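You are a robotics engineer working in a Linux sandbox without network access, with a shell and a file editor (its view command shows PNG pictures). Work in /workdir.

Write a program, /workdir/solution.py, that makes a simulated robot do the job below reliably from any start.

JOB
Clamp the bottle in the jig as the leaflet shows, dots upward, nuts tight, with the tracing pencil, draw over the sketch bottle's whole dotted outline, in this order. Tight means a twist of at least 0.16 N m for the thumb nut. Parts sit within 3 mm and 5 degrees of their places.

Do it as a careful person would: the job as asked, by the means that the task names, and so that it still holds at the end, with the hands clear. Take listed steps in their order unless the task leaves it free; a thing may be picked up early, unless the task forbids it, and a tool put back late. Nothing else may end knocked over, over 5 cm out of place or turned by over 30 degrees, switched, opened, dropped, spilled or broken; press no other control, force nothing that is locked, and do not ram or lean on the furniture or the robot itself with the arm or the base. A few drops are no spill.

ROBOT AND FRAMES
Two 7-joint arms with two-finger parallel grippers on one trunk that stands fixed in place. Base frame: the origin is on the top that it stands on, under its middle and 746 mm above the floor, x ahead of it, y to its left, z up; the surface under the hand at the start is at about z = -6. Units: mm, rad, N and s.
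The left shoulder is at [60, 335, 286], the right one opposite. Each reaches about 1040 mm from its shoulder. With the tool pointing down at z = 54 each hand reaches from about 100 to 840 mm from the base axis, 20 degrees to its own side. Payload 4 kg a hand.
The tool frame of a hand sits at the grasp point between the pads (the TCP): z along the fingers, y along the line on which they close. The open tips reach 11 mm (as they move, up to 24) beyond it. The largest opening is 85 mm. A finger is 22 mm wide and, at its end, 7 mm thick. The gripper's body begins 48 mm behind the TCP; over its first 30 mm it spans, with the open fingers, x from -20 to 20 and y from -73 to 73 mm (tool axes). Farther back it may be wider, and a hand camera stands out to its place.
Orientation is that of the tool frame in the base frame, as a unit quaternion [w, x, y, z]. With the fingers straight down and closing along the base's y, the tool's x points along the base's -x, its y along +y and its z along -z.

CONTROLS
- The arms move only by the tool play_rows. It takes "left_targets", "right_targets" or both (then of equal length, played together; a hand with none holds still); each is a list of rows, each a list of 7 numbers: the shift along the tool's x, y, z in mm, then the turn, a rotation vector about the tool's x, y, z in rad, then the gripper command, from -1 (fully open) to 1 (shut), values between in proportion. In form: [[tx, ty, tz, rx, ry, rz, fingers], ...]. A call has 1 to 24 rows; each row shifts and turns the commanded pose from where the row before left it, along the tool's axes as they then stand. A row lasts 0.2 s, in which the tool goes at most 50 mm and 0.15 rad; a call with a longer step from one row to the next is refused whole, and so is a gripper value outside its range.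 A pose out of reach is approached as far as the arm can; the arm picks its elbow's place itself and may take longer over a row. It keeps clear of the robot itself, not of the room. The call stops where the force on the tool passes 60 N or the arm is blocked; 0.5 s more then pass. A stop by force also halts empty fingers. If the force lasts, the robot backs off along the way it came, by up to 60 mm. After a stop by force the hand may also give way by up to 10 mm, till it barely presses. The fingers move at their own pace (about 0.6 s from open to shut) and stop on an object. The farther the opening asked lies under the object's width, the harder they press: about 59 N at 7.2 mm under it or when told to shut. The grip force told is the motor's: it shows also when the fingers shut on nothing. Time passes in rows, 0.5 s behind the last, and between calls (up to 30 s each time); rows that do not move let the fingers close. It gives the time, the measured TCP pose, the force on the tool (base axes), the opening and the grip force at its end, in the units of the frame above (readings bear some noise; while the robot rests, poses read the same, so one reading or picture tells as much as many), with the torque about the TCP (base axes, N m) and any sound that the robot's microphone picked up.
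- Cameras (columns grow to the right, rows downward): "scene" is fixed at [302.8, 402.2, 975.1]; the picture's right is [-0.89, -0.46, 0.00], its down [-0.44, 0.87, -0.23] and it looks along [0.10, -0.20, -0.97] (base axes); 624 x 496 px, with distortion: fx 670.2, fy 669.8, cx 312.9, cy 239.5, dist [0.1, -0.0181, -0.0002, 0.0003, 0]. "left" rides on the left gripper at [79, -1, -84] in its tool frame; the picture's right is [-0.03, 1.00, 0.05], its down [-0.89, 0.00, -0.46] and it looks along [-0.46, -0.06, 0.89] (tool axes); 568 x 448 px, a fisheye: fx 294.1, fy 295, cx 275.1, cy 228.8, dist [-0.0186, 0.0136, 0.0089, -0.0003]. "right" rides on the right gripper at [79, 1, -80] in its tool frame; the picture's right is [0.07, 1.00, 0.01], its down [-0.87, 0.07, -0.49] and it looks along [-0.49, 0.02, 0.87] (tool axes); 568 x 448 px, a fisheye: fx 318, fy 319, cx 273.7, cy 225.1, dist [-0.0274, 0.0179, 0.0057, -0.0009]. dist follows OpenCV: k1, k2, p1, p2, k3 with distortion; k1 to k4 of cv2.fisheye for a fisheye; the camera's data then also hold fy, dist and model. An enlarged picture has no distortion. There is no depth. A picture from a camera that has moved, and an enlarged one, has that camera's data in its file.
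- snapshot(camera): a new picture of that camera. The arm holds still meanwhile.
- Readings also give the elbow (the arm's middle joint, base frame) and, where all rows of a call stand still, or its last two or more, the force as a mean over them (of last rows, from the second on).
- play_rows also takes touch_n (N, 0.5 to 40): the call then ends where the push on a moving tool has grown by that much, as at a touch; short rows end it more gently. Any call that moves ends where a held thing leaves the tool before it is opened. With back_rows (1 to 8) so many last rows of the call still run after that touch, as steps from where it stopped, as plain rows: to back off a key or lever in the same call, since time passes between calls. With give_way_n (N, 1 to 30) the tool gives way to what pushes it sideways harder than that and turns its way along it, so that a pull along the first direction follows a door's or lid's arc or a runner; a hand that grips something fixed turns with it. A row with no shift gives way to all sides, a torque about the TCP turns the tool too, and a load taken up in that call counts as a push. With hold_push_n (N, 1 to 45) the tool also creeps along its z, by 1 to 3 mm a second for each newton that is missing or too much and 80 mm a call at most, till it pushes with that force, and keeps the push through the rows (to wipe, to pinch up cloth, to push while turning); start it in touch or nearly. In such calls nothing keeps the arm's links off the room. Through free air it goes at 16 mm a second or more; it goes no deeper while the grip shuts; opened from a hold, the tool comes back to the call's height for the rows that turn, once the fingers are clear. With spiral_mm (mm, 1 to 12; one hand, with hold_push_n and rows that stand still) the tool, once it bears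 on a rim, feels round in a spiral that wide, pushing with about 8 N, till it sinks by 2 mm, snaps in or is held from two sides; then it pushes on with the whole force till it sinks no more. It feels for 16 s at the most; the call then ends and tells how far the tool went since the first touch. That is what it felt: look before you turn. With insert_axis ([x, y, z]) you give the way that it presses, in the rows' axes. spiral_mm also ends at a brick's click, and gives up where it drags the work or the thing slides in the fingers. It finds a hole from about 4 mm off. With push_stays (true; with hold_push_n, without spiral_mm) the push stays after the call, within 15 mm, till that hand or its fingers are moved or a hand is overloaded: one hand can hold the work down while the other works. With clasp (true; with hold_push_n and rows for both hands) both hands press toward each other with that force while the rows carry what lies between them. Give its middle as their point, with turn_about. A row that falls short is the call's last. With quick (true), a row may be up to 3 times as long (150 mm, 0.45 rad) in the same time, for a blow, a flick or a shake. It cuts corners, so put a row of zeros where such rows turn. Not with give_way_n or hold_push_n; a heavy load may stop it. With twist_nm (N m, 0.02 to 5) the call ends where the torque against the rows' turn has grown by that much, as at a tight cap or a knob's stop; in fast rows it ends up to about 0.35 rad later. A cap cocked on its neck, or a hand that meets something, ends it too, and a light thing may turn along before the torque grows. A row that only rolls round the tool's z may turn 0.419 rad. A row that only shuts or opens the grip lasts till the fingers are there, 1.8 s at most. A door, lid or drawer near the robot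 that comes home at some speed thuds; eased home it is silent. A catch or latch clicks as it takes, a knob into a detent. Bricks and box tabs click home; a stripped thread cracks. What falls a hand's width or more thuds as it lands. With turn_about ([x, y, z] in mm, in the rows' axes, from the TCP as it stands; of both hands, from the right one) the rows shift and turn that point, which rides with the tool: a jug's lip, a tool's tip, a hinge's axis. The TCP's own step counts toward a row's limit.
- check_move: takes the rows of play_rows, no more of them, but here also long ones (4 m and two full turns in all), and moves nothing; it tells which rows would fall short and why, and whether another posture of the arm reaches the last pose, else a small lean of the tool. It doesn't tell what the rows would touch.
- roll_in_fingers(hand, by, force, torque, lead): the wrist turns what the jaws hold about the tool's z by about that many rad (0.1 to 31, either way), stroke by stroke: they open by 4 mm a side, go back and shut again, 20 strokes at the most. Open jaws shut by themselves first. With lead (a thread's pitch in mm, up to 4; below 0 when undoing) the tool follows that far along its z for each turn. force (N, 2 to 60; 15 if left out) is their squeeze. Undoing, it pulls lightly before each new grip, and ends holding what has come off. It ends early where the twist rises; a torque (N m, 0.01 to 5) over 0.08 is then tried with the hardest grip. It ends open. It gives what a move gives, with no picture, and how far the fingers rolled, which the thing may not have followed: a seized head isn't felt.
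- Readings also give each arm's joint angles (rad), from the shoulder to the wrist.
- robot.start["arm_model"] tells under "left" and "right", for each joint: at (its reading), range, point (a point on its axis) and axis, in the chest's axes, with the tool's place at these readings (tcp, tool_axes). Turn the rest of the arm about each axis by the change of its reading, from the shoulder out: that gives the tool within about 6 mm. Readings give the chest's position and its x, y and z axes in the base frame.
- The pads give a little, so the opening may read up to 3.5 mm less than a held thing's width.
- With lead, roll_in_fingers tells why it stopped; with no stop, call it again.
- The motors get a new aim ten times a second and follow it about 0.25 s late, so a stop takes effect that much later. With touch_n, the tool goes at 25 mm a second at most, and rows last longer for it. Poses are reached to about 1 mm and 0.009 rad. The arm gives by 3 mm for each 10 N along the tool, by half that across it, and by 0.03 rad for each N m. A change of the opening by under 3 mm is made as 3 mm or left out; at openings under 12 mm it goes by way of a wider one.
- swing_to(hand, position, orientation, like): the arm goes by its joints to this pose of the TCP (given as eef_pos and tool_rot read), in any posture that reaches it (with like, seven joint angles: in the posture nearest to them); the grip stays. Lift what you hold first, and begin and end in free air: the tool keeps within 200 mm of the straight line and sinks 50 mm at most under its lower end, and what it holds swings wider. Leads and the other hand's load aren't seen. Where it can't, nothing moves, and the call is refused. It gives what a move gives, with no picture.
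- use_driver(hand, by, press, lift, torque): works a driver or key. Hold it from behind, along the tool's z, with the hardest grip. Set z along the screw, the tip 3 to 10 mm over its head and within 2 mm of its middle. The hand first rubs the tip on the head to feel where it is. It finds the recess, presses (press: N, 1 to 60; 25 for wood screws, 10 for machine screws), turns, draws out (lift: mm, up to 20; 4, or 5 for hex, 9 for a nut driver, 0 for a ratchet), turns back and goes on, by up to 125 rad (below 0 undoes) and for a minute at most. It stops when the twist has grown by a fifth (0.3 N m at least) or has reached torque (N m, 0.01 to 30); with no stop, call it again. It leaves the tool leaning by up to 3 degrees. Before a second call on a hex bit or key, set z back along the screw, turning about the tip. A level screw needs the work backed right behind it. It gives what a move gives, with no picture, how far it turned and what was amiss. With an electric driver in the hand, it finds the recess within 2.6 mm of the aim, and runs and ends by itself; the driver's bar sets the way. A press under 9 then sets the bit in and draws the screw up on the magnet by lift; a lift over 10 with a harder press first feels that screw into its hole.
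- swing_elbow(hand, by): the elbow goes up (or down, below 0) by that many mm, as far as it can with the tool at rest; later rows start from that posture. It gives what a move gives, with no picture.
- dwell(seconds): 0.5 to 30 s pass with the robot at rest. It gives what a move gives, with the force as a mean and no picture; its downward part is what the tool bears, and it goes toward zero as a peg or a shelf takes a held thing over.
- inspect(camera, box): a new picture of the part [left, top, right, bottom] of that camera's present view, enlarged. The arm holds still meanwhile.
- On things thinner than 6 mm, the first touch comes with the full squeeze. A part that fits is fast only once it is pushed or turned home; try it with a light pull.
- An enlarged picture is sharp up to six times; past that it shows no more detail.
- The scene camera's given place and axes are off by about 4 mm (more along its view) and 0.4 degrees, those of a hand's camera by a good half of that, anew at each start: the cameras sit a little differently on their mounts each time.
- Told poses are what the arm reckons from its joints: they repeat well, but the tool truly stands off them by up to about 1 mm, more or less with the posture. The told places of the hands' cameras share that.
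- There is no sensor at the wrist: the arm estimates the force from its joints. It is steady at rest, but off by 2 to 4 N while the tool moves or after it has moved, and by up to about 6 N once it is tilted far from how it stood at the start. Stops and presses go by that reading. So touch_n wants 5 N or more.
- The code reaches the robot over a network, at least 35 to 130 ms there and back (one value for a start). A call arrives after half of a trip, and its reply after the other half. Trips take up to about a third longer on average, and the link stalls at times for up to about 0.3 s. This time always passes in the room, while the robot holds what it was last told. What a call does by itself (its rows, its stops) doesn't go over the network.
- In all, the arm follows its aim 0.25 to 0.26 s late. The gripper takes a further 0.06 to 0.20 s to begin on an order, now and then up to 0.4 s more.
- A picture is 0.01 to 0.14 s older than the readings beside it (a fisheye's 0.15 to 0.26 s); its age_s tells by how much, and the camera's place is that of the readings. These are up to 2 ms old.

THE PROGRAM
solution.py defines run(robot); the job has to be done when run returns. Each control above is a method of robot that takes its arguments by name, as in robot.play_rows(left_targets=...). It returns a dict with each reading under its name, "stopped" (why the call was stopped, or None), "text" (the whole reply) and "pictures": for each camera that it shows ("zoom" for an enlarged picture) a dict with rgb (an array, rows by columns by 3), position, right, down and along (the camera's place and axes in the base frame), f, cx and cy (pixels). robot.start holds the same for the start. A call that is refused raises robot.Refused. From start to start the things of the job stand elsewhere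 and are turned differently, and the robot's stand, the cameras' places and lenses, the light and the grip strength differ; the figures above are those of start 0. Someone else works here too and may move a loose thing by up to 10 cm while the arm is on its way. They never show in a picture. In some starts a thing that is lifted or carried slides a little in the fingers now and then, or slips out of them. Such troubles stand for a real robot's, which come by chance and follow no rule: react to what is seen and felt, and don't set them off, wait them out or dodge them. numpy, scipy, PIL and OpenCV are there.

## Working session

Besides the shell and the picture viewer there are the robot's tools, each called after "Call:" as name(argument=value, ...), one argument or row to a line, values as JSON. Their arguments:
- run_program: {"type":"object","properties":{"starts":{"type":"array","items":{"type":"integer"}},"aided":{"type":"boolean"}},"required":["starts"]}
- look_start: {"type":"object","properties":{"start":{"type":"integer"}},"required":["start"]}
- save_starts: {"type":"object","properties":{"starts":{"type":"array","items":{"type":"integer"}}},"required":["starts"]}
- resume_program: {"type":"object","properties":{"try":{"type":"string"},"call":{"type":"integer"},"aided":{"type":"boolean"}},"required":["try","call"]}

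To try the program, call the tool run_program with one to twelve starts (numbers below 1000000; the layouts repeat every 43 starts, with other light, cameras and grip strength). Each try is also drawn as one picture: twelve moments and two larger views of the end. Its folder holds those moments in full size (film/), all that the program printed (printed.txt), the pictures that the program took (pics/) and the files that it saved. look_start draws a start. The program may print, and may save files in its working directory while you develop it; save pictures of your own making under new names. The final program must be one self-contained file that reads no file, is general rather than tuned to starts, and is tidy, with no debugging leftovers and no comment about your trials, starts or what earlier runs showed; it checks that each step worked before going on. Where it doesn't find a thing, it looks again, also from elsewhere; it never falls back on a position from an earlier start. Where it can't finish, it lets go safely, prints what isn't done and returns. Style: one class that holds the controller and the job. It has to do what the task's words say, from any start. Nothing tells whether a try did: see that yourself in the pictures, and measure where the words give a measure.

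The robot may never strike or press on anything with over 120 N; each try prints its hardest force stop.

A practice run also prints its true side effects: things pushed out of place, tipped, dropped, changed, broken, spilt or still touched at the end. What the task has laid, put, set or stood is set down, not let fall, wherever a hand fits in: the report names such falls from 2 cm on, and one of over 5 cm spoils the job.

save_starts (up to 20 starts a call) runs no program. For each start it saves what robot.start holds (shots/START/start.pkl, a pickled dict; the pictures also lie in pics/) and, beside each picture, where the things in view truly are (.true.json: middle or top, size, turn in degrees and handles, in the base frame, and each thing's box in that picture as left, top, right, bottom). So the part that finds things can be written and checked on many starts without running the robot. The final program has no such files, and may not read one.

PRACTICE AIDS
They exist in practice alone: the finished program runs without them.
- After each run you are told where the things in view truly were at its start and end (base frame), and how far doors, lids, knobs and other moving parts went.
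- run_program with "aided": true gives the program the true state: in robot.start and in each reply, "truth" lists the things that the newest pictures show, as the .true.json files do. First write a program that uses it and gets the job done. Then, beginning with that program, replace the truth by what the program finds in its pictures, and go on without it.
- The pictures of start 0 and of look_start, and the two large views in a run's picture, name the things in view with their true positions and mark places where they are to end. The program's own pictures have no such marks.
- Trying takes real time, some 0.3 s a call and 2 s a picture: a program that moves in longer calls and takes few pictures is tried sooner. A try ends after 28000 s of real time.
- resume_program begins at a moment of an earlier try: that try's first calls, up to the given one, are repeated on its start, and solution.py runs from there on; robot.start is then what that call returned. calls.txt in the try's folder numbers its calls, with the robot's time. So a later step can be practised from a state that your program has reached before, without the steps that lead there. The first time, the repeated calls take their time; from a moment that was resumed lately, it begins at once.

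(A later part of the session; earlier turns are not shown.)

```bash
cd /workdir; wc -l src/*; cat dev/build.sh; cat src/e_arm.py src/f_robot.py
```

```text
   142 src/a_geometry.py
   324 src/b_shapes.py
   140 src/c_fit.py
   128 src/d0_spot.py
   119 src/d1_dots.py
   229 src/e_arm.py
   142 src/f_robot.py
   313 src/g_plan.py
   117 src/h_look.py
   114 src/h_search.py
   320 src/i_job.py
   249 src/j_draw.py
    70 src/k_steps.py
     4 src/z_run.py
  2411 total
#!/bin/sh
# build.sh [experiment.py]: library + experiment, or the plain program without the notes
cd /workdir
if [ -n "$1" ]; then cat $(ls src/*.py | grep -v z_run) dev/exp_head.py "$1" > solution.py; else cat src/*.py | grep -vE '^ *self\.(note|keep_skin)\(' > solution.py; fi
python3 -m py_compile solution.py && rm -rf __pycache__


# ---------------------------------------------------------------- the arms' reach and clearance

def arm_description(start, hand):
    """Lengths, limits and senses of an arm, from the model that the robot gives."""
    model = start["arm_model"][hand]
    chest = shift(*start["chest position"])
    chest[:3, :3] = np.transpose(start["chest axes"])
    points = carried(chest, model["point"])
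    tool = shift(*start[hand + "_eef_pos"])
    tool[:3, :3] = Rotation.from_quat(np.roll(start[hand + "_tool_rot"], -1)).as_matrix()
    arm = dict(shoulder=np.append(points[0, :2], points[1, 2]), upper=norm(points[3] - points[1]),
               fore=norm(points[5] - points[3]), hand=norm(tool[:3, 3] - points[5]),
               limits=np.array(model["range"])[:, 1], roll_zero=0.0,
               roll_sense=np.sign(chest[:3, :3] @ model["axis"][6] @ tool[:3, 2]),
               mount=inverse(tool) @ told_camera_pose(start["pictures"][hand]))
    hinge = tool[:3, :3].T @ np.cross(points[5] - points[3], tool[:3, 2])
    arm["roll_zero"] = model["at"][6] + arm["roll_sense"] * np.arctan2(hinge[1], hinge[0])
    return arm


def posture(arm, tool):
    """How the arm stands, elbow up, at a tool pose: its elbow, wrist, last joint and reach to spare in mm."""
    wrist = tool[:3, 3] - arm["hand"] * tool[:3, 2]
    line = wrist - arm["shoulder"]
    upper, fore, span = arm["upper"], arm["fore"], norm(line)
    folded = np.sqrt(upper ** 2 + fore ** 2 + 2 * upper * fore * np.cos(arm["limits"][3]))
    foot = np.clip((upper ** 2 - fore ** 2 + span ** 2) / (2 * span), -upper, upper)
    upward = unit(Z - line * line[2] / span ** 2)
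    elbow = arm["shoulder"] + foot * line / span + np.sqrt(upper ** 2 - foot ** 2) * upward
    forearm = unit(wrist - elbow)
    hinge = tool[:3, :3].T @ np.cross(forearm, tool[:3, 2])
    if hinge @ tool[:3, :3].T @ np.cross(upward, line) < 0:
        hinge = -hinge
    bend = np.arccos(np.clip(forearm @ tool[:3, 2], -1, 1))
    return dict(shoulder=arm["shoulder"], elbow=elbow, wrist=wrist,
                roll=wrapped(arm["roll_zero"] - arm["roll_sense"] * np.arctan2(hinge[1], hinge[0])),
                spare=min(span - folded, upper + fore - span, 300 * (arm["limits"][5] - bend)))


def beads(a, b, radius, spacing=25.0):
    """Spheres (x, y, z, radius) in a row from a to b."""
    centres = np.linspace(a, b, int(norm(np.subtract(b, a)) / spacing) + 2)
    return np.column_stack([centres, np.full(len(centres), radius)])


def trunk_spheres(arms):
    """The robot's own stand: its foot, bracket and mast, and the shoulders on their columns."""
    foot = [beads(p, p + 60 * Z, 15) for p in circle(0 * Z, 42, 16)[:, :3]]
    columns = [beads(arm["shoulder"] * [1, 1, 0], arm["shoulder"], 52) for arm in arms]
    return np.vstack([*foot, *columns, *[(*arm["shoulder"], 78) for arm in arms],
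                      beads((30, 0, 100), (-100, 0, 100), 25), beads((30, 0, 125), (-210, 0, 800), 22)])


HAND_SPHERES = np.vstack([beads((0, -42, -55), (0, 42, -55), 34, 35), beads((0, -10, -8), (0, 10, -8), 21, 35),
                          beads((45, 0, -155), (72, 0, -102), 46, 35)])


def arm_spheres(arm, tool, elbow):
    """Spheres that hold an arm and its hand."""
    joints = np.array([arm["shoulder"], elbow, *carried(tool, [(0, 0, -arm["hand"]), (0, 0, -90)])])
    links = joints[:-1] + np.arange(0, 1, 0.1)[:, None, None] * np.diff(joints, axis=0)
    return np.block([[links.reshape(-1, 3), np.tile([[60], [56], [54]], (10, 1))],
                     [carried(tool, HAND_SPHERES[:, :3]), HAND_SPHERES[:, 3:]]])


def finger_spheres(tool, opening):
    """Spheres that hold what a hand's camera sees of its own hand."""
    spheres = np.vstack([beads((0, side * (opening / 2 + 5), tip_reach(opening) - 10), (0, side * (opening / 2 + 14), -45), 14, 8)
                         for side in (-1, 1)] + [beads((0, -58, -64), (0, 58, -64), 24, 10)])
    return np.column_stack([carried(tool, spheres[:, :3]), spheres[:, 3]])


def swept(arm, tools):
    """Spheres that hold the arm at all of the tool poses."""
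    return np.vstack([arm_spheres(arm, tool, posture(arm, tool)["elbow"]) for tool in tools])


def spheres_gap(some, others):
    return (cdist(some[:, :3], others[:, :3]) - some[:, 3:] - others[:, 3]).min()


def solid_clearance(solids, pose, spheres):
    """The least distance in mm between convex solids and spheres."""
    if not len(spheres):
        return np.inf
    faces = np.vstack(solids)
    outside = carried(inverse(pose), spheres[:, :3]) @ faces[:, :3].T + faces[:, 3]
    firsts = np.cumsum([0] + [len(solid) for solid in solids[:-1]])
    return (np.maximum.reduceat(outside, firsts, axis=1).min(1) - spheres[:, 3]).min()


def clearance(arm, tool, opening, spheres):
    """The least distance in mm from the hand and the forearm to the spheres, up to 80."""
    stand = posture(arm, tool)
    centres, radii = spheres[:, :3], spheres[:, 3]

    def from_link(a, b):
        share = ((centres - a) @ (b - a) / norm(b - a) ** 2).clip(0, 1)
        return norm(centres - a - np.outer(share, b - a)) - radii

    near = spheres[from_link(stand["wrist"], tool[:3, 3]) < 180]
    links = [from_link(stand["elbow"], end).min() for end in (stand["wrist"], 0.6 * arm["shoulder"] + 0.4 * stand["elbow"])]
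    return min(80.0, min(links) - 48, solid_clearance(hand_solids(round(opening)), tool, near))


def spin_and_lean(tool):
    """A tool's turn split into its yaw and the rotation vector that leans it from straight down."""
    axis = np.cross(-Z, tool[:3, 2])
    lean = unit(axis) * np.arctan2(norm(axis), -tool[2, 2])
    return yaw_of(turn(-lean) @ tool), lean


def sweep(arm, start, goal):
    """Poses, a row apart, that swing the wrist round the shoulder and keep the last joint in range."""
    def coordinates(tool):
        x, y, z = posture(arm, tool)["wrist"] - arm["shoulder"]
        spin, lean = spin_and_lean(tool)
        return np.array([np.arctan2(y, x), np.hypot(x, y), z, spin, *lean])

    def pose_at(c):
        wrist = arm["shoulder"] + [c[1] * np.cos(c[0]), c[1] * np.sin(c[0]), c[2]]
        return shift(*wrist) @ turn(c[4:]) @ pointing_down(0, 0, -arm["hand"], c[3])

    first = coordinates(start)
    change = coordinates(goal) - first
    needed = change[0] - arm["roll_sense"] * (posture(arm, goal)["roll"] - posture(arm, start)["roll"])
    change[3] = needed + wrapped(change[3] - needed)
    coarse = [pose_at(first + change * t) for t in np.linspace(0, 1, 9)]
    count = int(8 * (np.array([gap(a, b) for a, b in zip(coarse, coarse[1:])]) / [42, 0.135]).max()) + 1
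    return [pose_at(first + change * t) for t in np.arange(1, count + 1) / count]


def within_reach(arm, tool, spare=15.0):
    """The tool pose, drawn in toward the shoulder if it lies too far out."""
    line = posture(arm, tool)["wrist"] - arm["shoulder"]
    radius = np.sqrt(max((arm["upper"] + arm["fore"] - spare) ** 2 - line[2] ** 2, 0))
    return shift(*unit(line[:2]) * min(0, radius - norm(line[:2]))) @ tool


def at_radius(arm, tool, radius):
    """The tool pose with its wrist at that distance from the shoulder's axis."""
    line = (posture(arm, tool)["wrist"] - arm["shoulder"])[:2]
    return shift(*unit(line) * (radius - norm(line))) @ tool


def at_height(pose, z):
    return shift(z=z - pose[2, 3]) @ pose


def drawn_back(tool):
    return shift(z=20) @ tool @ shift(z=-70)


def near_hold(tool, width):
    """The tool pose from which a hand feels its way into a hold."""
    return tool @ shift(z=-40) if width else shift(z=12) @ tool


def straight(start, goal, step, turn_step=0.14):
    """Poses, one row apart, on the straight way from start to goal."""
    distance, angle = gap(start, goal)
    count = int(max(distance / step, angle / turn_step)) + 1
    change = inverse(start) @ goal
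    return [start @ shift(*(change[:3, 3] * t)) @ turn(rotation_vector(change) * t) for t in np.arange(1, count + 1) / count]


def sunk(way, lowest):
    """A way at half its pace, with the poses between its ends sunk as far as lowest and a gentle slope allow."""
    way = [way[0], *[pose for a, b in zip(way, way[1:]) for pose in straight(a, b, 25)]]
    along = np.cumsum([0] + [norm((b - a)[:2, 3]) + 100 * gap(a, b)[1] for a, b in zip(way, way[1:])])
    heights = np.array([way[0][2, 3], *map(lowest, way[1:-1]), way[-1][2, 3]])
    heights = (heights - 1.5 * (np.abs(along - along[:, None]) - 1).clip(0)).max(1)
    way = [at_height(pose, min(height, pose[2, 3])) for pose, height in zip(way, heights)]
    return [pose for a, b in zip(way, way[1:]) if not np.allclose(a, b) for pose in straight(a, b, 30)] or way[-1:]


def plain_ways(arm, start, goal, low):
    """Ways up to a height of low or more, round the shoulder and down to a goal, the shortest first."""
    def raised(pose, height):
        return within_reach(arm, at_height(pose, max(height, pose[2, 3])))

    def upright(pose):
        return shift(*posture(arm, pose)["wrist"]) @ pointing_down(0, 0, -arm["hand"], spin_and_lean(pose)[0])

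    def through(stops):
        across = [pose for a, b in zip(stops, stops[1:]) for pose in sweep(arm, a, b)]
        return straight(start, stops[0], 45) + across + straight(stops[-1], goal, 40)

    for height in (low, low + 70, low + 165):
        yield through([raised(start, height), raised(goal, height)])
    for radius, height in ((480, low), (330, low + 70), (260, low + 165), TUCKED):
        first, last = raised(start, low + 70), raised(goal, low + 70)
        yield through([first, *[at_radius(arm, raised(upright(pose), height), radius) for pose in (first, last)], last])


def winding_way(arm, start, goal, low, is_free, effort):
    """A way of free poses, found by growing random trees from both ends till they meet; or None."""
    def toward(pose, target):
        way, floor = sweep(arm, pose, target), min(start[2, 3], goal[2, 3], low) - 5
        free = list(itertools.takewhile(lambda tool: tool[2, 3] > floor and is_free(tool), way))
        return free, len(free) == len(way)

    def grow(tree, target):
        branch = min(tree, key=lambda way: np.square((way[-1] - target) * [100, 100, 250, 1]).sum())
        free, reached = toward(branch[-1], target)
        tree += [branch + free[:count] for count in range(len(free), 0, -3)]
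        return branch + free, reached

    chance, trees = np.random.default_rng(0), ([[start]], [[goal]])
    for count in range(effort):
        own, opposite = trees[::(-1) ** count]
        azimuth, spin, radius, height = chance.uniform((-2.4, -2.6, 170, low), (2.4, 2.6, 650, low + 280))
        target = shift(*arm["shoulder"][:2]) @ turn(azimuth * Z) @ pointing_down(radius, 0, height, spin)
        if count % 3:
            pose = own[chance.integers(len(own))][-1]
            target = nudged(pose, shift(*pose[:3, 3]), chance.normal((0, 0, 40, 0, 0, 0), (60, 60, 50, 0.15, 0.15, 0.4)))
        branch, _ = grow(own, target)
        rest, met = grow(opposite, branch[-1])
        if met:
            way = (branch + rest[-2::-1])[::(-1) ** count]
            for _ in range(25):
                first, last = np.sort(chance.choice(len(way), 2, replace=False))
                free, reached = toward(way[first], way[last])
                if reached and len(free) < last - first:
                    way[first + 1:last + 1] = free
            return way[1:]
    return None


class Trouble(Exception):
    """A step didn't work."""


class SketchingJob:
    """The controller of both arms, and the job that it does with them."""

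    def __init__(self, robot):
        self.robot = robot
        self.reading = robot.start
        self.arms = {hand: arm_description(robot.start, hand) for hand in HANDS}
        self.mounts = {hand: self.arms[hand]["mount"] for hand in HANDS}
        self.grips = dict.fromkeys(HANDS, -1.0)
        self.aims = {hand: self.tool(hand) for hand in HANDS}
        self.trunk = trunk_spheres(self.arms.values())
        self.table = -6.0
        self.poses = {}
        self.held = {}
        self.fitted = []
        self.lost = {}
        self.calibration = dict.fromkeys(HANDS, 0.0)
        self.busy = self.last_goal = None
        self.spoilt = []
        self.free_turn = dict.fromkeys(NUTS, 2 * np.pi * (THREAD_TOP - NUT_IN_JIG - 0.7) / LEAD)
        self.marks = np.zeros((0, 2))

    # ------------------------------------------------------------ readings and moves

    def tool(self, hand):
        pose = shift(*self.reading[hand + "_eef_pos"])
        pose[:3, :3] = Rotation.from_quat(np.roll(self.reading[hand + "_tool_rot"], -1)).as_matrix()
        return pose

    def opening(self, hand):
        return self.reading[hand + "_opening"]

    def force(self, hand):
        return np.array(self.reading[hand + "_wrist_force"])

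    def rest(self, seconds=0.5):
        self.reading = self.robot.dwell(seconds=seconds)

    def rows(self, hand, poses):
        """Rows that lead from the hand's aim through the poses, in the tenths of a mm that the robot takes, and their end."""
        rows, end = [], self.aims[hand]
        for pose in poses:
            step = inverse(end) @ pose
            rows.append([*step[:3, 3].round(1).tolist(), *rotation_vector(step).round(4).tolist(), self.grips[hand]])
            end = end @ shift(*rows[-1][:3]) @ turn(rows[-1][3:6])
        return rows, end

    def play(self, hand, rows, **options):
        self.reading = self.robot.play_rows(**{hand + "_targets": rows}, **options)
        return self.reading["stopped"]

    def follow(self, hand, poses, pressing=False, **options):
        """Plays poses that lie one row apart; gives the reason for a stop, or None.

        Rows count from the arm's last aim, which isn't told. It is reckoned here, and drawn toward the measured
        pose unless the tool is pressing on something.
        """
        for first in range(0, len(poses), 24):
            rows, end = self.rows(hand, poses[first:first + 24])
            stopped = self.play(hand, rows, **options)
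            distance, angle = gap(self.tool(hand), end)
            if stopped or distance > 12 or angle > 0.08:
                self.aims[hand] = self.tool(hand)
                return stopped or "the arm fell short"
            lag = inverse(end) @ self.tool(hand)
            drawn = shift(*0.35 * lag[:3, 3]) @ turn(unit(rotation_vector(lag)) * max(angle - 0.012, 0))
            self.aims[hand] = end if pressing else end @ drawn
        return None

    def move(self, hand, goal, step=30.0, turn_step=0.14, **options):
        return self.follow(hand, straight(self.aims[hand], goal, step, turn_step), **options)

    def holder(self, name):
        return next((hand for hand in self.held if self.held[hand][0] == name), None)

    def joints(self, hand):
        return self.reading[hand + "_joint angles"]

    def set_fingers(self, hand, opening):
        self.grips[hand] = float(np.clip(1 - 2 * opening / 85, -1, 1))
        self.play(hand, [[0.0] * 6 + [self.grips[hand]]])

    # ------------------------------------------------------------ pictures

    def view(self, camera, picture):
        """A picture with its camera's pose and the parts of the hand that screen it."""
        view = dict(picture, camera=camera, pose=told_camera_pose(picture), screens=[])
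        if camera in HANDS:
            view["tool"] = view["pose"] @ inverse(self.arms[camera]["mount"])
            view["pose"] = view["tool"] @ self.mounts[camera]
            view["screens"] = [(hand_solids(round(self.opening(camera)))[:7], view["tool"])]
        return view

    def lens(self, camera):
        """The camera's whole field as it stands now, without a new picture."""
        view = self.view(camera, self.robot.start["pictures"][camera])
        if camera in HANDS:
            view["pose"] = self.tool(camera) @ self.mounts[camera]
        return view

    def snapshot(self, camera):
        """A new view of the camera's whole field, with the part of it that the robot leaves clear."""
        view = self.view(camera, self.robot.snapshot(camera=camera)["pictures"][camera])
        arms = [finger_spheres(self.tool(hand), self.opening(hand)) if hand == camera else self.other_arm(other(hand))
                for hand in HANDS]
        return dict(view, clear=clear_pixels(view, np.vstack([self.trunk, *arms])), tones={})

    def enlarge(self, camera, points, margin=8.0):
        """An enlarged view of the points with margin mm around them, or None if they are out of sight."""
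        lens, points = self.lens(camera), np.atleast_2d(points)
        pixels = project(lens, points)
        pad = max(margin * lens["f"] / norm(points - lens["pose"][:3, 3]).mean(), 10)
        low = np.maximum(pixels.min(0) - pad, 0)
        high = np.minimum(pixels.max(0) + pad, lens["rgb"].shape[1::-1])
        if (high - low).min() < 16:
            return None
        return self.view(camera, self.robot.inspect(camera=camera, box=[int(b) for b in (*low, *high)])["pictures"]["zoom"])

    def calibrate(self, hand):
        """Finds how the hand's camera really sits, from where it sees the open pads, unless that is well known."""
        if self.calibration[hand] > 0.85 or self.opening(hand) < 84:
            return
        pads = pads_shape()
        halves = [pads["skin"][side * pads["skin"][:, 1] > 0] for side in (-1, 1)]
        views = [dict(self.enlarge(hand, carried(self.tool(hand), half), 11), screens=[]) for half in halves]
        tool = views[0]["tool"]
        frame = tool @ shift(10, 0, -8) @ turn(np.pi / 2 * Y)
        fits = []
        for along in (-12, -6, 0, 6, 12):
            seen = search_pose(pads, tool @ shift(z=along), views, frame, [4, 8, 9, 0, 0, 0])
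            seen = search_pose(pads, seen, views, frame, [2, 2, 2, 0, 0, 0])
            fits.append(refine_pose(pads, seen, views, frame, [5, 5, 5, 0.005, 0.001, 0.005], reaches=(1.2, 0.8, 0.6)))
        seen, support = max(fits, key=lambda fit: fit[1])
        self.note("calibrate", hand, support)
        if support > self.calibration[hand]:
            self.calibration[hand], self.mounts[hand] = support, inverse(seen) @ tool @ self.mounts[hand]
```

```bash
cd /workdir; cat src/g_plan.py
```

```text
    # ------------------------------------------------------------ planning and travel

    def kit_spheres(self, without=()):
        """Points on all things that stand on the table, as spheres."""
        points = [carried(pose, SHAPES[name]["skin"]) for name, pose in self.poses.items() if name not in without]
        radii = [8.0 if name == LEAFLET else 0.5 for name in self.poses if name not in without]
        return np.vstack([self.trunk, *[np.column_stack([p, np.full(len(p), r)]) for p, r in zip(points, radii)]])

    def other_arm(self, hand):
        return arm_spheres(self.arms[other(hand)], self.tool(other(hand)), self.reading[other(hand) + "_elbow"])

    def wall_room(self, stand):
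        """How far, in mm, wrist and elbow keep from the walls behind and beside the leaflet, and from the shelf."""
        if LEAFLET not in self.poses:
            return np.inf
        wrist, elbow, shoulder = carried(inverse(self.poses[LEAFLET]), [stand[key] for key in ("wrist", "elbow", "shoulder")])
        side = max(620, shoulder[0] + 40)
        return min(80 - wrist[1], max(170, shoulder[1]) - elbow[1], side - wrist[0], side + 40 - elbow[0],
                   *[max(90 - y, 570 - z, x) for x, y, z in (wrist, elbow)])

    def margin(self, hand, tool, opening, spheres):
        """How comfortable a tool pose is: below 0 it can't be taken, and 30 is as good as any."""
        arm = self.arms[hand]
        stand = posture(arm, tool)
        margin = min(30, stand["spare"] - 4, 80 * (arm["limits"][6] - 0.08 - abs(stand["roll"])), self.wall_room(stand),
                     2 * (carried(tool, HAND_CORNERS)[:, 2].min() - self.table - 8))
        return margin if margin < 0 else min(margin, 4 * clearance(arm, tool, opening, spheres) - 2)

    def approach_margin(self, hand, tool, opening, spheres, rise):
        """The least margin on the way to a tool pose from rise mm above it or behind it."""
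        tips = carried(inverse(self.poses[JIG]) @ tool, tip_corners(opening))
        margin = 30 if (tips[:, 2] > PLATE_TOP * (np.abs(tips[:, :2]) < [PLATE_END, PLATE_SIDE]).all(1)).all() else -1
        poses = [shift(z=height) @ tool for height in (0, rise / 3, rise)] + [tool @ shift(z=-45)] * int(tool[2, 2] > -0.97)
        for pose in poses + [within_reach(self.arms[hand], drawn_back(tool))]:
            if margin >= 0:
                margin = min(margin, self.margin(hand, pose, opening, spheres))
        return margin

    def doubt(self, hand, tool, within=70.0):
        """A cost for tool poses like those that have led nowhere in the present step."""
        gaps = [gap(at_height(tool, 0), at_height(pose, 0)) for tried, pose in self.spoilt if tried == hand]
        return sum(30 * max(0.15, 1 - angle) for distance, angle in gaps if distance < within)

    def rooms(self, hand, tool, kit, neighbour):
        """The room, in mm, that a hand and its load have at a pose: from things, table, walls, other arm and joint limits."""
        arm, stand = self.arms[hand], posture(self.arms[hand], tool)
        things, corners = clearance(arm, tool, self.opening(hand), kit), [*HAND_CORNERS, *tip_corners(self.opening(hand))]
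        if hand in self.held:
            name, in_hand = self.held[hand]
            things = min(things, solid_clearance(SHAPES[name]["solids"], tool @ in_hand, np.vstack([kit, neighbour])))
            corners = np.vstack([corners, carried(in_hand, SHAPES[name]["skin"])])
        return np.array([things, carried(tool, corners)[:, 2].min() - self.table, 25 + self.wall_room(stand),
                         spheres_gap(arm_spheres(arm, tool, stand["elbow"]), neighbour) - 8,
                         10 * stand["spare"], 200 * (arm["limits"][6] - abs(stand["roll"]))])

    def route(self, hand, goal, alone=False, effort=300):
        """Poses, one row apart, on a roomy way to a goal, or None; alone leaves the other arm out of account."""
        arm, start, low = self.arms[hand], self.aims[hand], self.table + 180 + 40 * (hand in self.held)
        rooms = partial(self.rooms, hand, kit=self.kit_spheres(), neighbour=self.other_arm(hand)[:1 if alone else None])
        ends = [(start, rooms(start) - 2), (goal, rooms(goal) - 2)]
        least = np.minimum(ends[0][1], 0.4)

        def is_free(lack, tool):
            wanted = np.minimum(*[room + 0.15 * gap(end, tool)[0] for end, room in ends]).clip(None, 22)
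            return (rooms(tool) >= (wanted - lack).clip(least)).all()

        def lowest(tool):
            """A load is carried low, so that it can't fall far."""
            wanted, z = rooms(tool).clip(None, 22) - 2, tool[2, 3]
            while (rooms(at_height(tool, z - 10)) >= wanted.clip(least)).all():
                z -= 10
            return z

        for lack in (1, 8, 15, 22) if is_free(22, goal) else ():
            free = partial(is_free, lack)
            way = next((way for way in plain_ways(arm, start, goal, low) if all(map(free, way[::-4] + way))), None)
            way = way or winding_way(arm, start, goal, low, free, effort * (lack > 1))
            if way:
                return sunk([start, *way], lowest) if hand in self.held else way
        return None

    def travel(self, hand, goal):
        """Takes the hand through free air to a goal above the table; the other arm makes way."""
        self.busy, self.last_goal = hand, goal
        distance, angle = gap(self.aims[hand], goal)
        if distance < 15 and angle < 0.15:
            way = straight(self.aims[hand], goal, 30)
        else:
            way = self.route(hand, goal, alone=True)
            if way:
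                self.make_way(other(hand), swept(self.arms[hand], [self.aims[hand], *way[::2], goal, shift(z=-90) @ goal]))
            way = way and self.route(hand, goal)
        if not way:
            raise Trouble(f"there is no clear way for the {hand} hand")
        self.drive(hand, way)

    def drive(self, hand, way):
        for first in range(0, len(way), 7):
            stopped = self.follow(hand, way[first:first + 7])
            self.straighten(hand, 60 * (abs(self.joints(hand)[2]) < 0.5))
            self.check_hold(hand)
            if stopped:
                raise Trouble(f"the {hand} hand was stopped on its way")

    def straighten(self, hand, beyond):
        """Brings an elbow that has swung aside back up, as the plans expect it."""
        drop = posture(self.arms[hand], self.tool(hand))["elbow"] - self.reading[hand + "_elbow"]
        if norm(drop) > beyond:
            self.reading = self.robot.swing_elbow(hand=hand, by=float(max(drop[2], 0) + 40))

    def unwind(self, hand):
        """Rolls a wrist back from the end of its range, where it would keep the elbow from coming up."""
        arm, roll = self.arms[hand], self.joints(hand)[6]
        excess = abs(roll + wrapped(posture(arm, self.tool(hand))["roll"] - roll)) - arm["limits"][6] + 0.1
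        if excess > 0:
            self.move(hand, self.aims[hand] @ turn(-(excess + 0.1) * arm["roll_sense"] * np.sign(roll) * Z), touch_n=15)

    def waiting_places(self, hand):
        """Poses in which the hand can wait, each with a cost for how much of the work it crowds or hides."""
        arm, leaflet, kit = self.arms[hand], self.poses[LEAFLET], self.kit_spheres()
        area = carried(leaflet, [(x, y, 20) for x in np.linspace(-420, 440, 16) for y in np.linspace(-420, -10, 8)])
        eye = self.lens("scene")["pose"][:3, 3]
        rays = unit(area - eye)
        rings = [(*ring, 0) for ring in (TUCKED, (320, 250), (450, 250), (600, 380))] + [(240, 380, spin) for spin in (0, -1.3, 1.3)]
        for azimuth, (radius, height, spin) in itertools.product(np.linspace(-2.6, 2.6, 27), rings):
            x, y = arm["shoulder"][:2] + radius * np.array([np.cos(azimuth), np.sin(azimuth)])
            place = pointing_down(x, y, self.table + height, azimuth + spin)
            if self.margin(hand, place, 85, kit) > 0 and clearance(arm, place, 85, kit) > 30:
                spheres = swept(arm, [place])
                hides = (norm(np.cross(rays[:, None], spheres[:, :3] - eye)) < spheres[:, 3]).any(1).mean()
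                yield hides + 2 * np.mean(norm(area[:, :2] - [x, y]) < 240) - min(abs(y), 550) / 1500 + (height + radius) / 2000, place

    def make_way(self, hand, needed, room=55.0):
        """Takes the hand to a waiting place, unless it is well clear of the spheres that the other arm needs."""
        arm, now = self.arms[hand], self.tool(hand)
        if spheres_gap(arm_spheres(arm, now, self.reading[hand + "_elbow"]), needed) >= room:
            return
        options = [(cost + 0.1 * max(0, room + 15 - spheres_gap(swept(arm, [place]), needed)) + gap(now, place)[0] / 8000, place)
                   for cost, place in self.waiting_places(hand)]
        for _, place in sorted(options, key=lambda option: option[0]):
            if gap(now, place)[0] < 20:
                return
            way = self.route(hand, place, effort=20)
            if way:
                self.drive(hand, way)
                return

    def seats(self, name):
        """The poses that a part may take in the jig, and how far above them its way in begins."""
        crosswise = (np.pi / 2, -np.pi / 2)
        if name in NUTS:
            side = HOLE_OFFSET * NUT_SIDES[name]
            poses, rise = [flat_pose(STUD_X, side, THREAD_TOP, a) for a in np.arange(12) * np.pi / 6], 30
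        else:
            poses, rise = {
                BELLY_CHOCK: ([flat_pose(PEG_X, 0, PLATE_TOP, a) for a in crosswise], 45),
                NECK_CHOCK: ([flat_pose(STUD_X, 0, PLATE_TOP, a) for a in crosswise], 95),
                BAR: ([flat_pose(STUD_X, 0, BAR_IN_JIG, a) for a in crosswise], 55),
                BOTTLE: ([shift(-1, 0, BOTTLE_IN_JIG)], 75),
                PENCIL: ([flat_pose(33, 0, BOTTLE_IN_JIG + 20, a) for a in np.arange(12) * np.pi / 6], 50),
            }[name]
        return [self.poses[JIG] @ pose for pose in poses], rise

    def plan(self, name, pose, grips, places, rise=45, touched=(), hands=HANDS):
        """The best way to bring a thing from a pose, or in the hand that has it, to one of the places.

        Touched are the things that it meets there. A plan has a merit, and if there is a way, all else about it.
        """
        holder = self.holder(name) if pose is None else None
        if holder:
            grips, hands = [(0, inverse(self.held[holder][1]), self.opening(holder))], [holder]
        around, beside = self.kit_spheres(without=[name, HOLDERS.get(name)]), self.kit_spheres(without=[name, *touched])
        best = dict(merit=-np.inf)
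        for (cost, grip, width), hand in itertools.product(grips, hands):
            cost += 0 if holder else 3 * (hand != self.busy) + self.doubt(hand, pose @ grip)
            if 30 - cost <= best["merit"]:
                continue
            taking, gape = (30, 0) if holder else max(
                (self.approach_margin(hand, pose @ grip, width + gape, around, 45) * share, gape) for gape, share in ((20, 1), (9, 0.6)))
            for place in places:
                if taking < 0 or taking - cost <= best["merit"]:
                    break
                margin = min(taking, self.approach_margin(hand, place @ grip, width + 10, beside, rise))
                merit = margin - cost - self.doubt(hand, place @ grip)
                if margin >= 0 and merit > best["merit"]:
                    best = dict(merit=merit, hand=hand, grip=grip, width=width, gape=gape, place=place)
        return best

    def plan_seat(self, name, pose=None, hands=HANDS):
        """The best way to bring a thing to its seat in the jig, which takes one of its usual grips."""
        pose, grips = self.poses.get(name) if pose is None else pose, SHAPES[name]["grips"]
        if pose is None:
            grip = inverse(self.held[self.holder(name)][1])
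            if not any(np.less(gap(grip, usual), (12, 0.25)).all() for _, usual, _ in grips):
                return dict(merit=-np.inf)
        return self.plan(name, pose, grips, *self.seats(name), [JIG, *self.fitted], hands)

    def free_spots(self, name):
        """Spots among the things, where the table is sure to be, with room for one of them; the handiest first."""
        around = self.kit_spheres(without=[name])
        around = around[around[:, 2] < 200]
        spread = hull([point[:2] for point in [pose[:3, 3] for pose in self.poses.values()] + list(self.trunk[self.trunk[:, 2] < 1])
                       + list(carried(self.poses[LEAFLET], grid((-300, 300), (-250, 0), [0])))])
        spots = grid(np.arange(-300, 800, 20), np.arange(-600, 600, 20))
        spots = spots[(spots @ spread[:, :2].T + spread[:, 2]).max(1) < 0]
        room = (cdist(spots, around[:, :2]) - around[:, 3]).min(1) - SHAPES[name]["radius"]
        order, chosen = np.argsort(norm(spots - HANDY) - 4 * room.clip(None, 80)), []
        for spot in spots[order][room[order] > 20]:
            if all(norm(spot - earlier) > 90 for earlier in chosen):
                chosen.append(spot)
        return chosen[:10]

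    def plan_relay(self, name):
        """A way to a spot from which a thing can go on to the jig, or else onto its end, from which it can be righted."""
        pose, shape = self.poses.get(name), SHAPES[name]
        upright = pose is not None and pose[2, 2] > 0.95
        grips = shape["grips"] + ([] if pose is None or name == PENCIL and upright else turning_grips(name, pose))
        if name == PENCIL:
            places = [self.poses[PENCIL_BLOCK] @ flat_pose(0, 0, PENCIL_IN_BLOCK, yaw) for yaw in np.arange(32) * np.pi / 16]
            return self.plan(name, pose, grips, [] if upright else places, touched=[PENCIL_BLOCK])
        ends = np.unique([side * np.pi / 2 * axis for axis, _, _ in shape.get("pinches", []) if not axis[2] for side in (1, -1)], axis=0)
        for rotations, spot in itertools.product(([0 * X], [] if upright else ends), self.free_spots(name)):
            places = [flat_pose(*spot, self.table + 7, yaw) @ resting(name, rotation)
                      for yaw in np.arange(8) * np.pi / 4 for rotation in rotations]
            while places:
                plan = self.plan(name, pose, grips, places)
                if "hand" in plan and (rotations is ends or "hand" in self.plan_seat(name, plan["place"])):
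                    return plan
                places = [place for place in places if place is not plan.get("place", place)]
        return dict(merit=-np.inf)

    def usable_holds(self, hand, holds):
        """The holds that a hand can take, each as its merit, tool pose and width and the spheres that the arm needs."""
        arm, kit = self.arms[hand], self.kit_spheres()
        for cost, pose, width in holds:
            tool, margin = self.poses[JIG] @ pose, 30
            tips = carried(tool, tip_corners(width))
            around = kit[(kit[:, 2] + kit[:, 3] > tips[:, 2].min() + 2) & (cdist(kit[:, :3], tips).min(1) > 10 * (width == 0))]
            for stop in (tool, near_hold(tool, width), drawn_back(tool)):
                margin = margin if margin < 0 else min(margin, self.margin(hand, stop, width and width + 12, around))
            if margin >= 0:
                merit = min(margin, clearance(arm, tool, 0, self.trunk)) - cost - 30
                yield merit, tool, width, swept(arm, [tool, drawn_back(tool)])

    def plan_with_hold(self, hand, ways_to_work, holds):
        """The best way for a hand to work while the other one takes one of the holds, and that hand's poses for it.

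        The ways come best first, each as a merit, poses in the jig's frame, and spheres for the arm and for what it holds.
        """
        best, usable = dict(merit=-np.inf), None
        for working, poses, needed, load in ways_to_work:
            if working <= best["merit"] + 2:
                break
            usable = list(self.usable_holds(other(hand), holds)) if usable is None else usable
            padded = needed + np.outer((needed[:, 2] - self.table - 150).clip(0, 300) / 20, [0, 0, 0, 1])
            options = []
            for merit, tool, width, spheres in usable:
                room = spheres_gap(spheres, padded) if working + merit > best["merit"] - 10 else 0
                if room > 0 and solid_clearance(hand_solids(round(width)), tool, load) > 4:
                    options.append((min(merit, 2 * room - 30), inverse(self.poses[JIG]) @ tool, width))
            options.sort(key=lambda option: -option[0])
            if options and working + options[0][0] > best["merit"]:
                best = dict(merit=working + options[0][0], hand=hand, poses=poses, holds=options[:40])
        return best

    def strokes(self, hand, name):
        """Ways for a hand to turn a nut; the poses lie along one stroke."""
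        arm, jig, around = self.arms[hand], self.poses[JIG], self.kit_spheres(without=[JIG, *self.fitted])
        on_nut = shift(STUD_X, HOLE_OFFSET * NUT_SIDES[name], NUT_IN_JIG) @ SHAPES[name]["grips"][0][1]
        middle = -arm["roll_sense"] * posture(arm, jig @ on_nut)["roll"]
        poses = [on_nut @ turn((middle + 0.3 * step) * Z) for step in range(-8, 9)]
        margins = [self.approach_margin(hand, jig @ pose, 36, around, 22) for pose in poses]
        options = [(min(margins[first:first + steps + 1]) - cost - 1.2 * abs(first + steps / 2 - 8)
                    - self.doubt(hand, jig @ poses[first]), poses[first:first + steps + 1])
                   for steps, cost in ((8, 0), (4, 9), (2, 22)) for first in range(17 - steps)
                   if min(margins[first:first + steps + 1]) >= 0]
        elbow, aside = posture(arm, jig @ on_nut)["elbow"], unit(np.cross(Z, (jig @ on_nut)[:3, 3] - arm["shoulder"]))
        for merit, stroke in sorted(options, key=lambda option: -option[0]):
            swings = (20 + 6 * len(stroke)) * np.linspace(-1, 1, len(stroke))
            needed = [arm_spheres(arm, jig @ pose, elbow + swing * aside) for pose, swing in zip(stroke, swings)]
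            yield merit, stroke, np.vstack(needed[::2]), []

    def slants(self, hand, grip):
        """Ways for a hand to draw with the pencil in a grip; the poses bound the drawing, and the last lies above it."""
        arm, jig, around = self.arms[hand], self.poses[JIG], self.kit_spheres(without=[JIG, PENCIL, *self.fitted])
        options = []
        for along, across, spin in itertools.product((0, -0.25, 0.25, -0.5, 0.5), (0, -0.2, 0.2), np.arange(12) * np.pi / 6):
            pencil = turn(np.array([across, along, 0])) @ turn(spin * Z)
            poses = [shift(*point) @ pencil @ grip for point in DRAWING_BOUNDS]
            margin = min(self.margin(hand, jig @ pose, SHAPES[PENCIL]["width"], around) for pose in poses)
            if margin >= 0:
                glance = np.arccos(unit((pencil @ grip @ self.mounts[hand])[:3, 3])[2])
                cost = 30 * along ** 2 + 25 * abs(across) + 40 * max(0, glance - 0.55) + self.doubt(hand, jig @ poses[-1])
                options.append((margin - cost, poses, pencil[:3, 2]))
        for merit, poses, axis in sorted(options, key=lambda option: -option[0]):
            load = [(*carried(jig, point + height * axis), radius) for point in DRAWING_BOUNDS
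                    for height, radius in ((0, 1), (8, 2), (16, 4), (26, 4), (38, 9), (50, 9))]
            yield merit, poses, swept(arm, [jig @ pose for pose in poses]), np.array(load)

    def plan_screwing(self, name):
        """The best way to tighten a nut. A hold on the bottle comes first, as it also keeps that from creeping round."""
        best = dict(merit=-np.inf)
        for spots, hand in itertools.product((BOTTLE_SPOTS[:1], PLATE_SPOTS), sorted(HANDS, key=lambda hand: hand != self.busy)):
            if best["merit"] < (-15 if spots is PLATE_SPOTS else 15):
                plan = self.plan_with_hold(hand, self.strokes(hand, name), pressing_holds(spots))
                best = max(best, plan, key=lambda option: option["merit"])
        return best

    def plan_drawing(self, hand, grip):
        """The best way to draw. A grip on the bottle comes first, as it keeps that stiller than a press does."""
        presses = [(cost + 40, pose, width) for cost, pose, width in pressing_holds(BOTTLE_SPOTS)]
        return self.plan_with_hold(hand, self.slants(hand, grip), gripping_holds() + presses)
```

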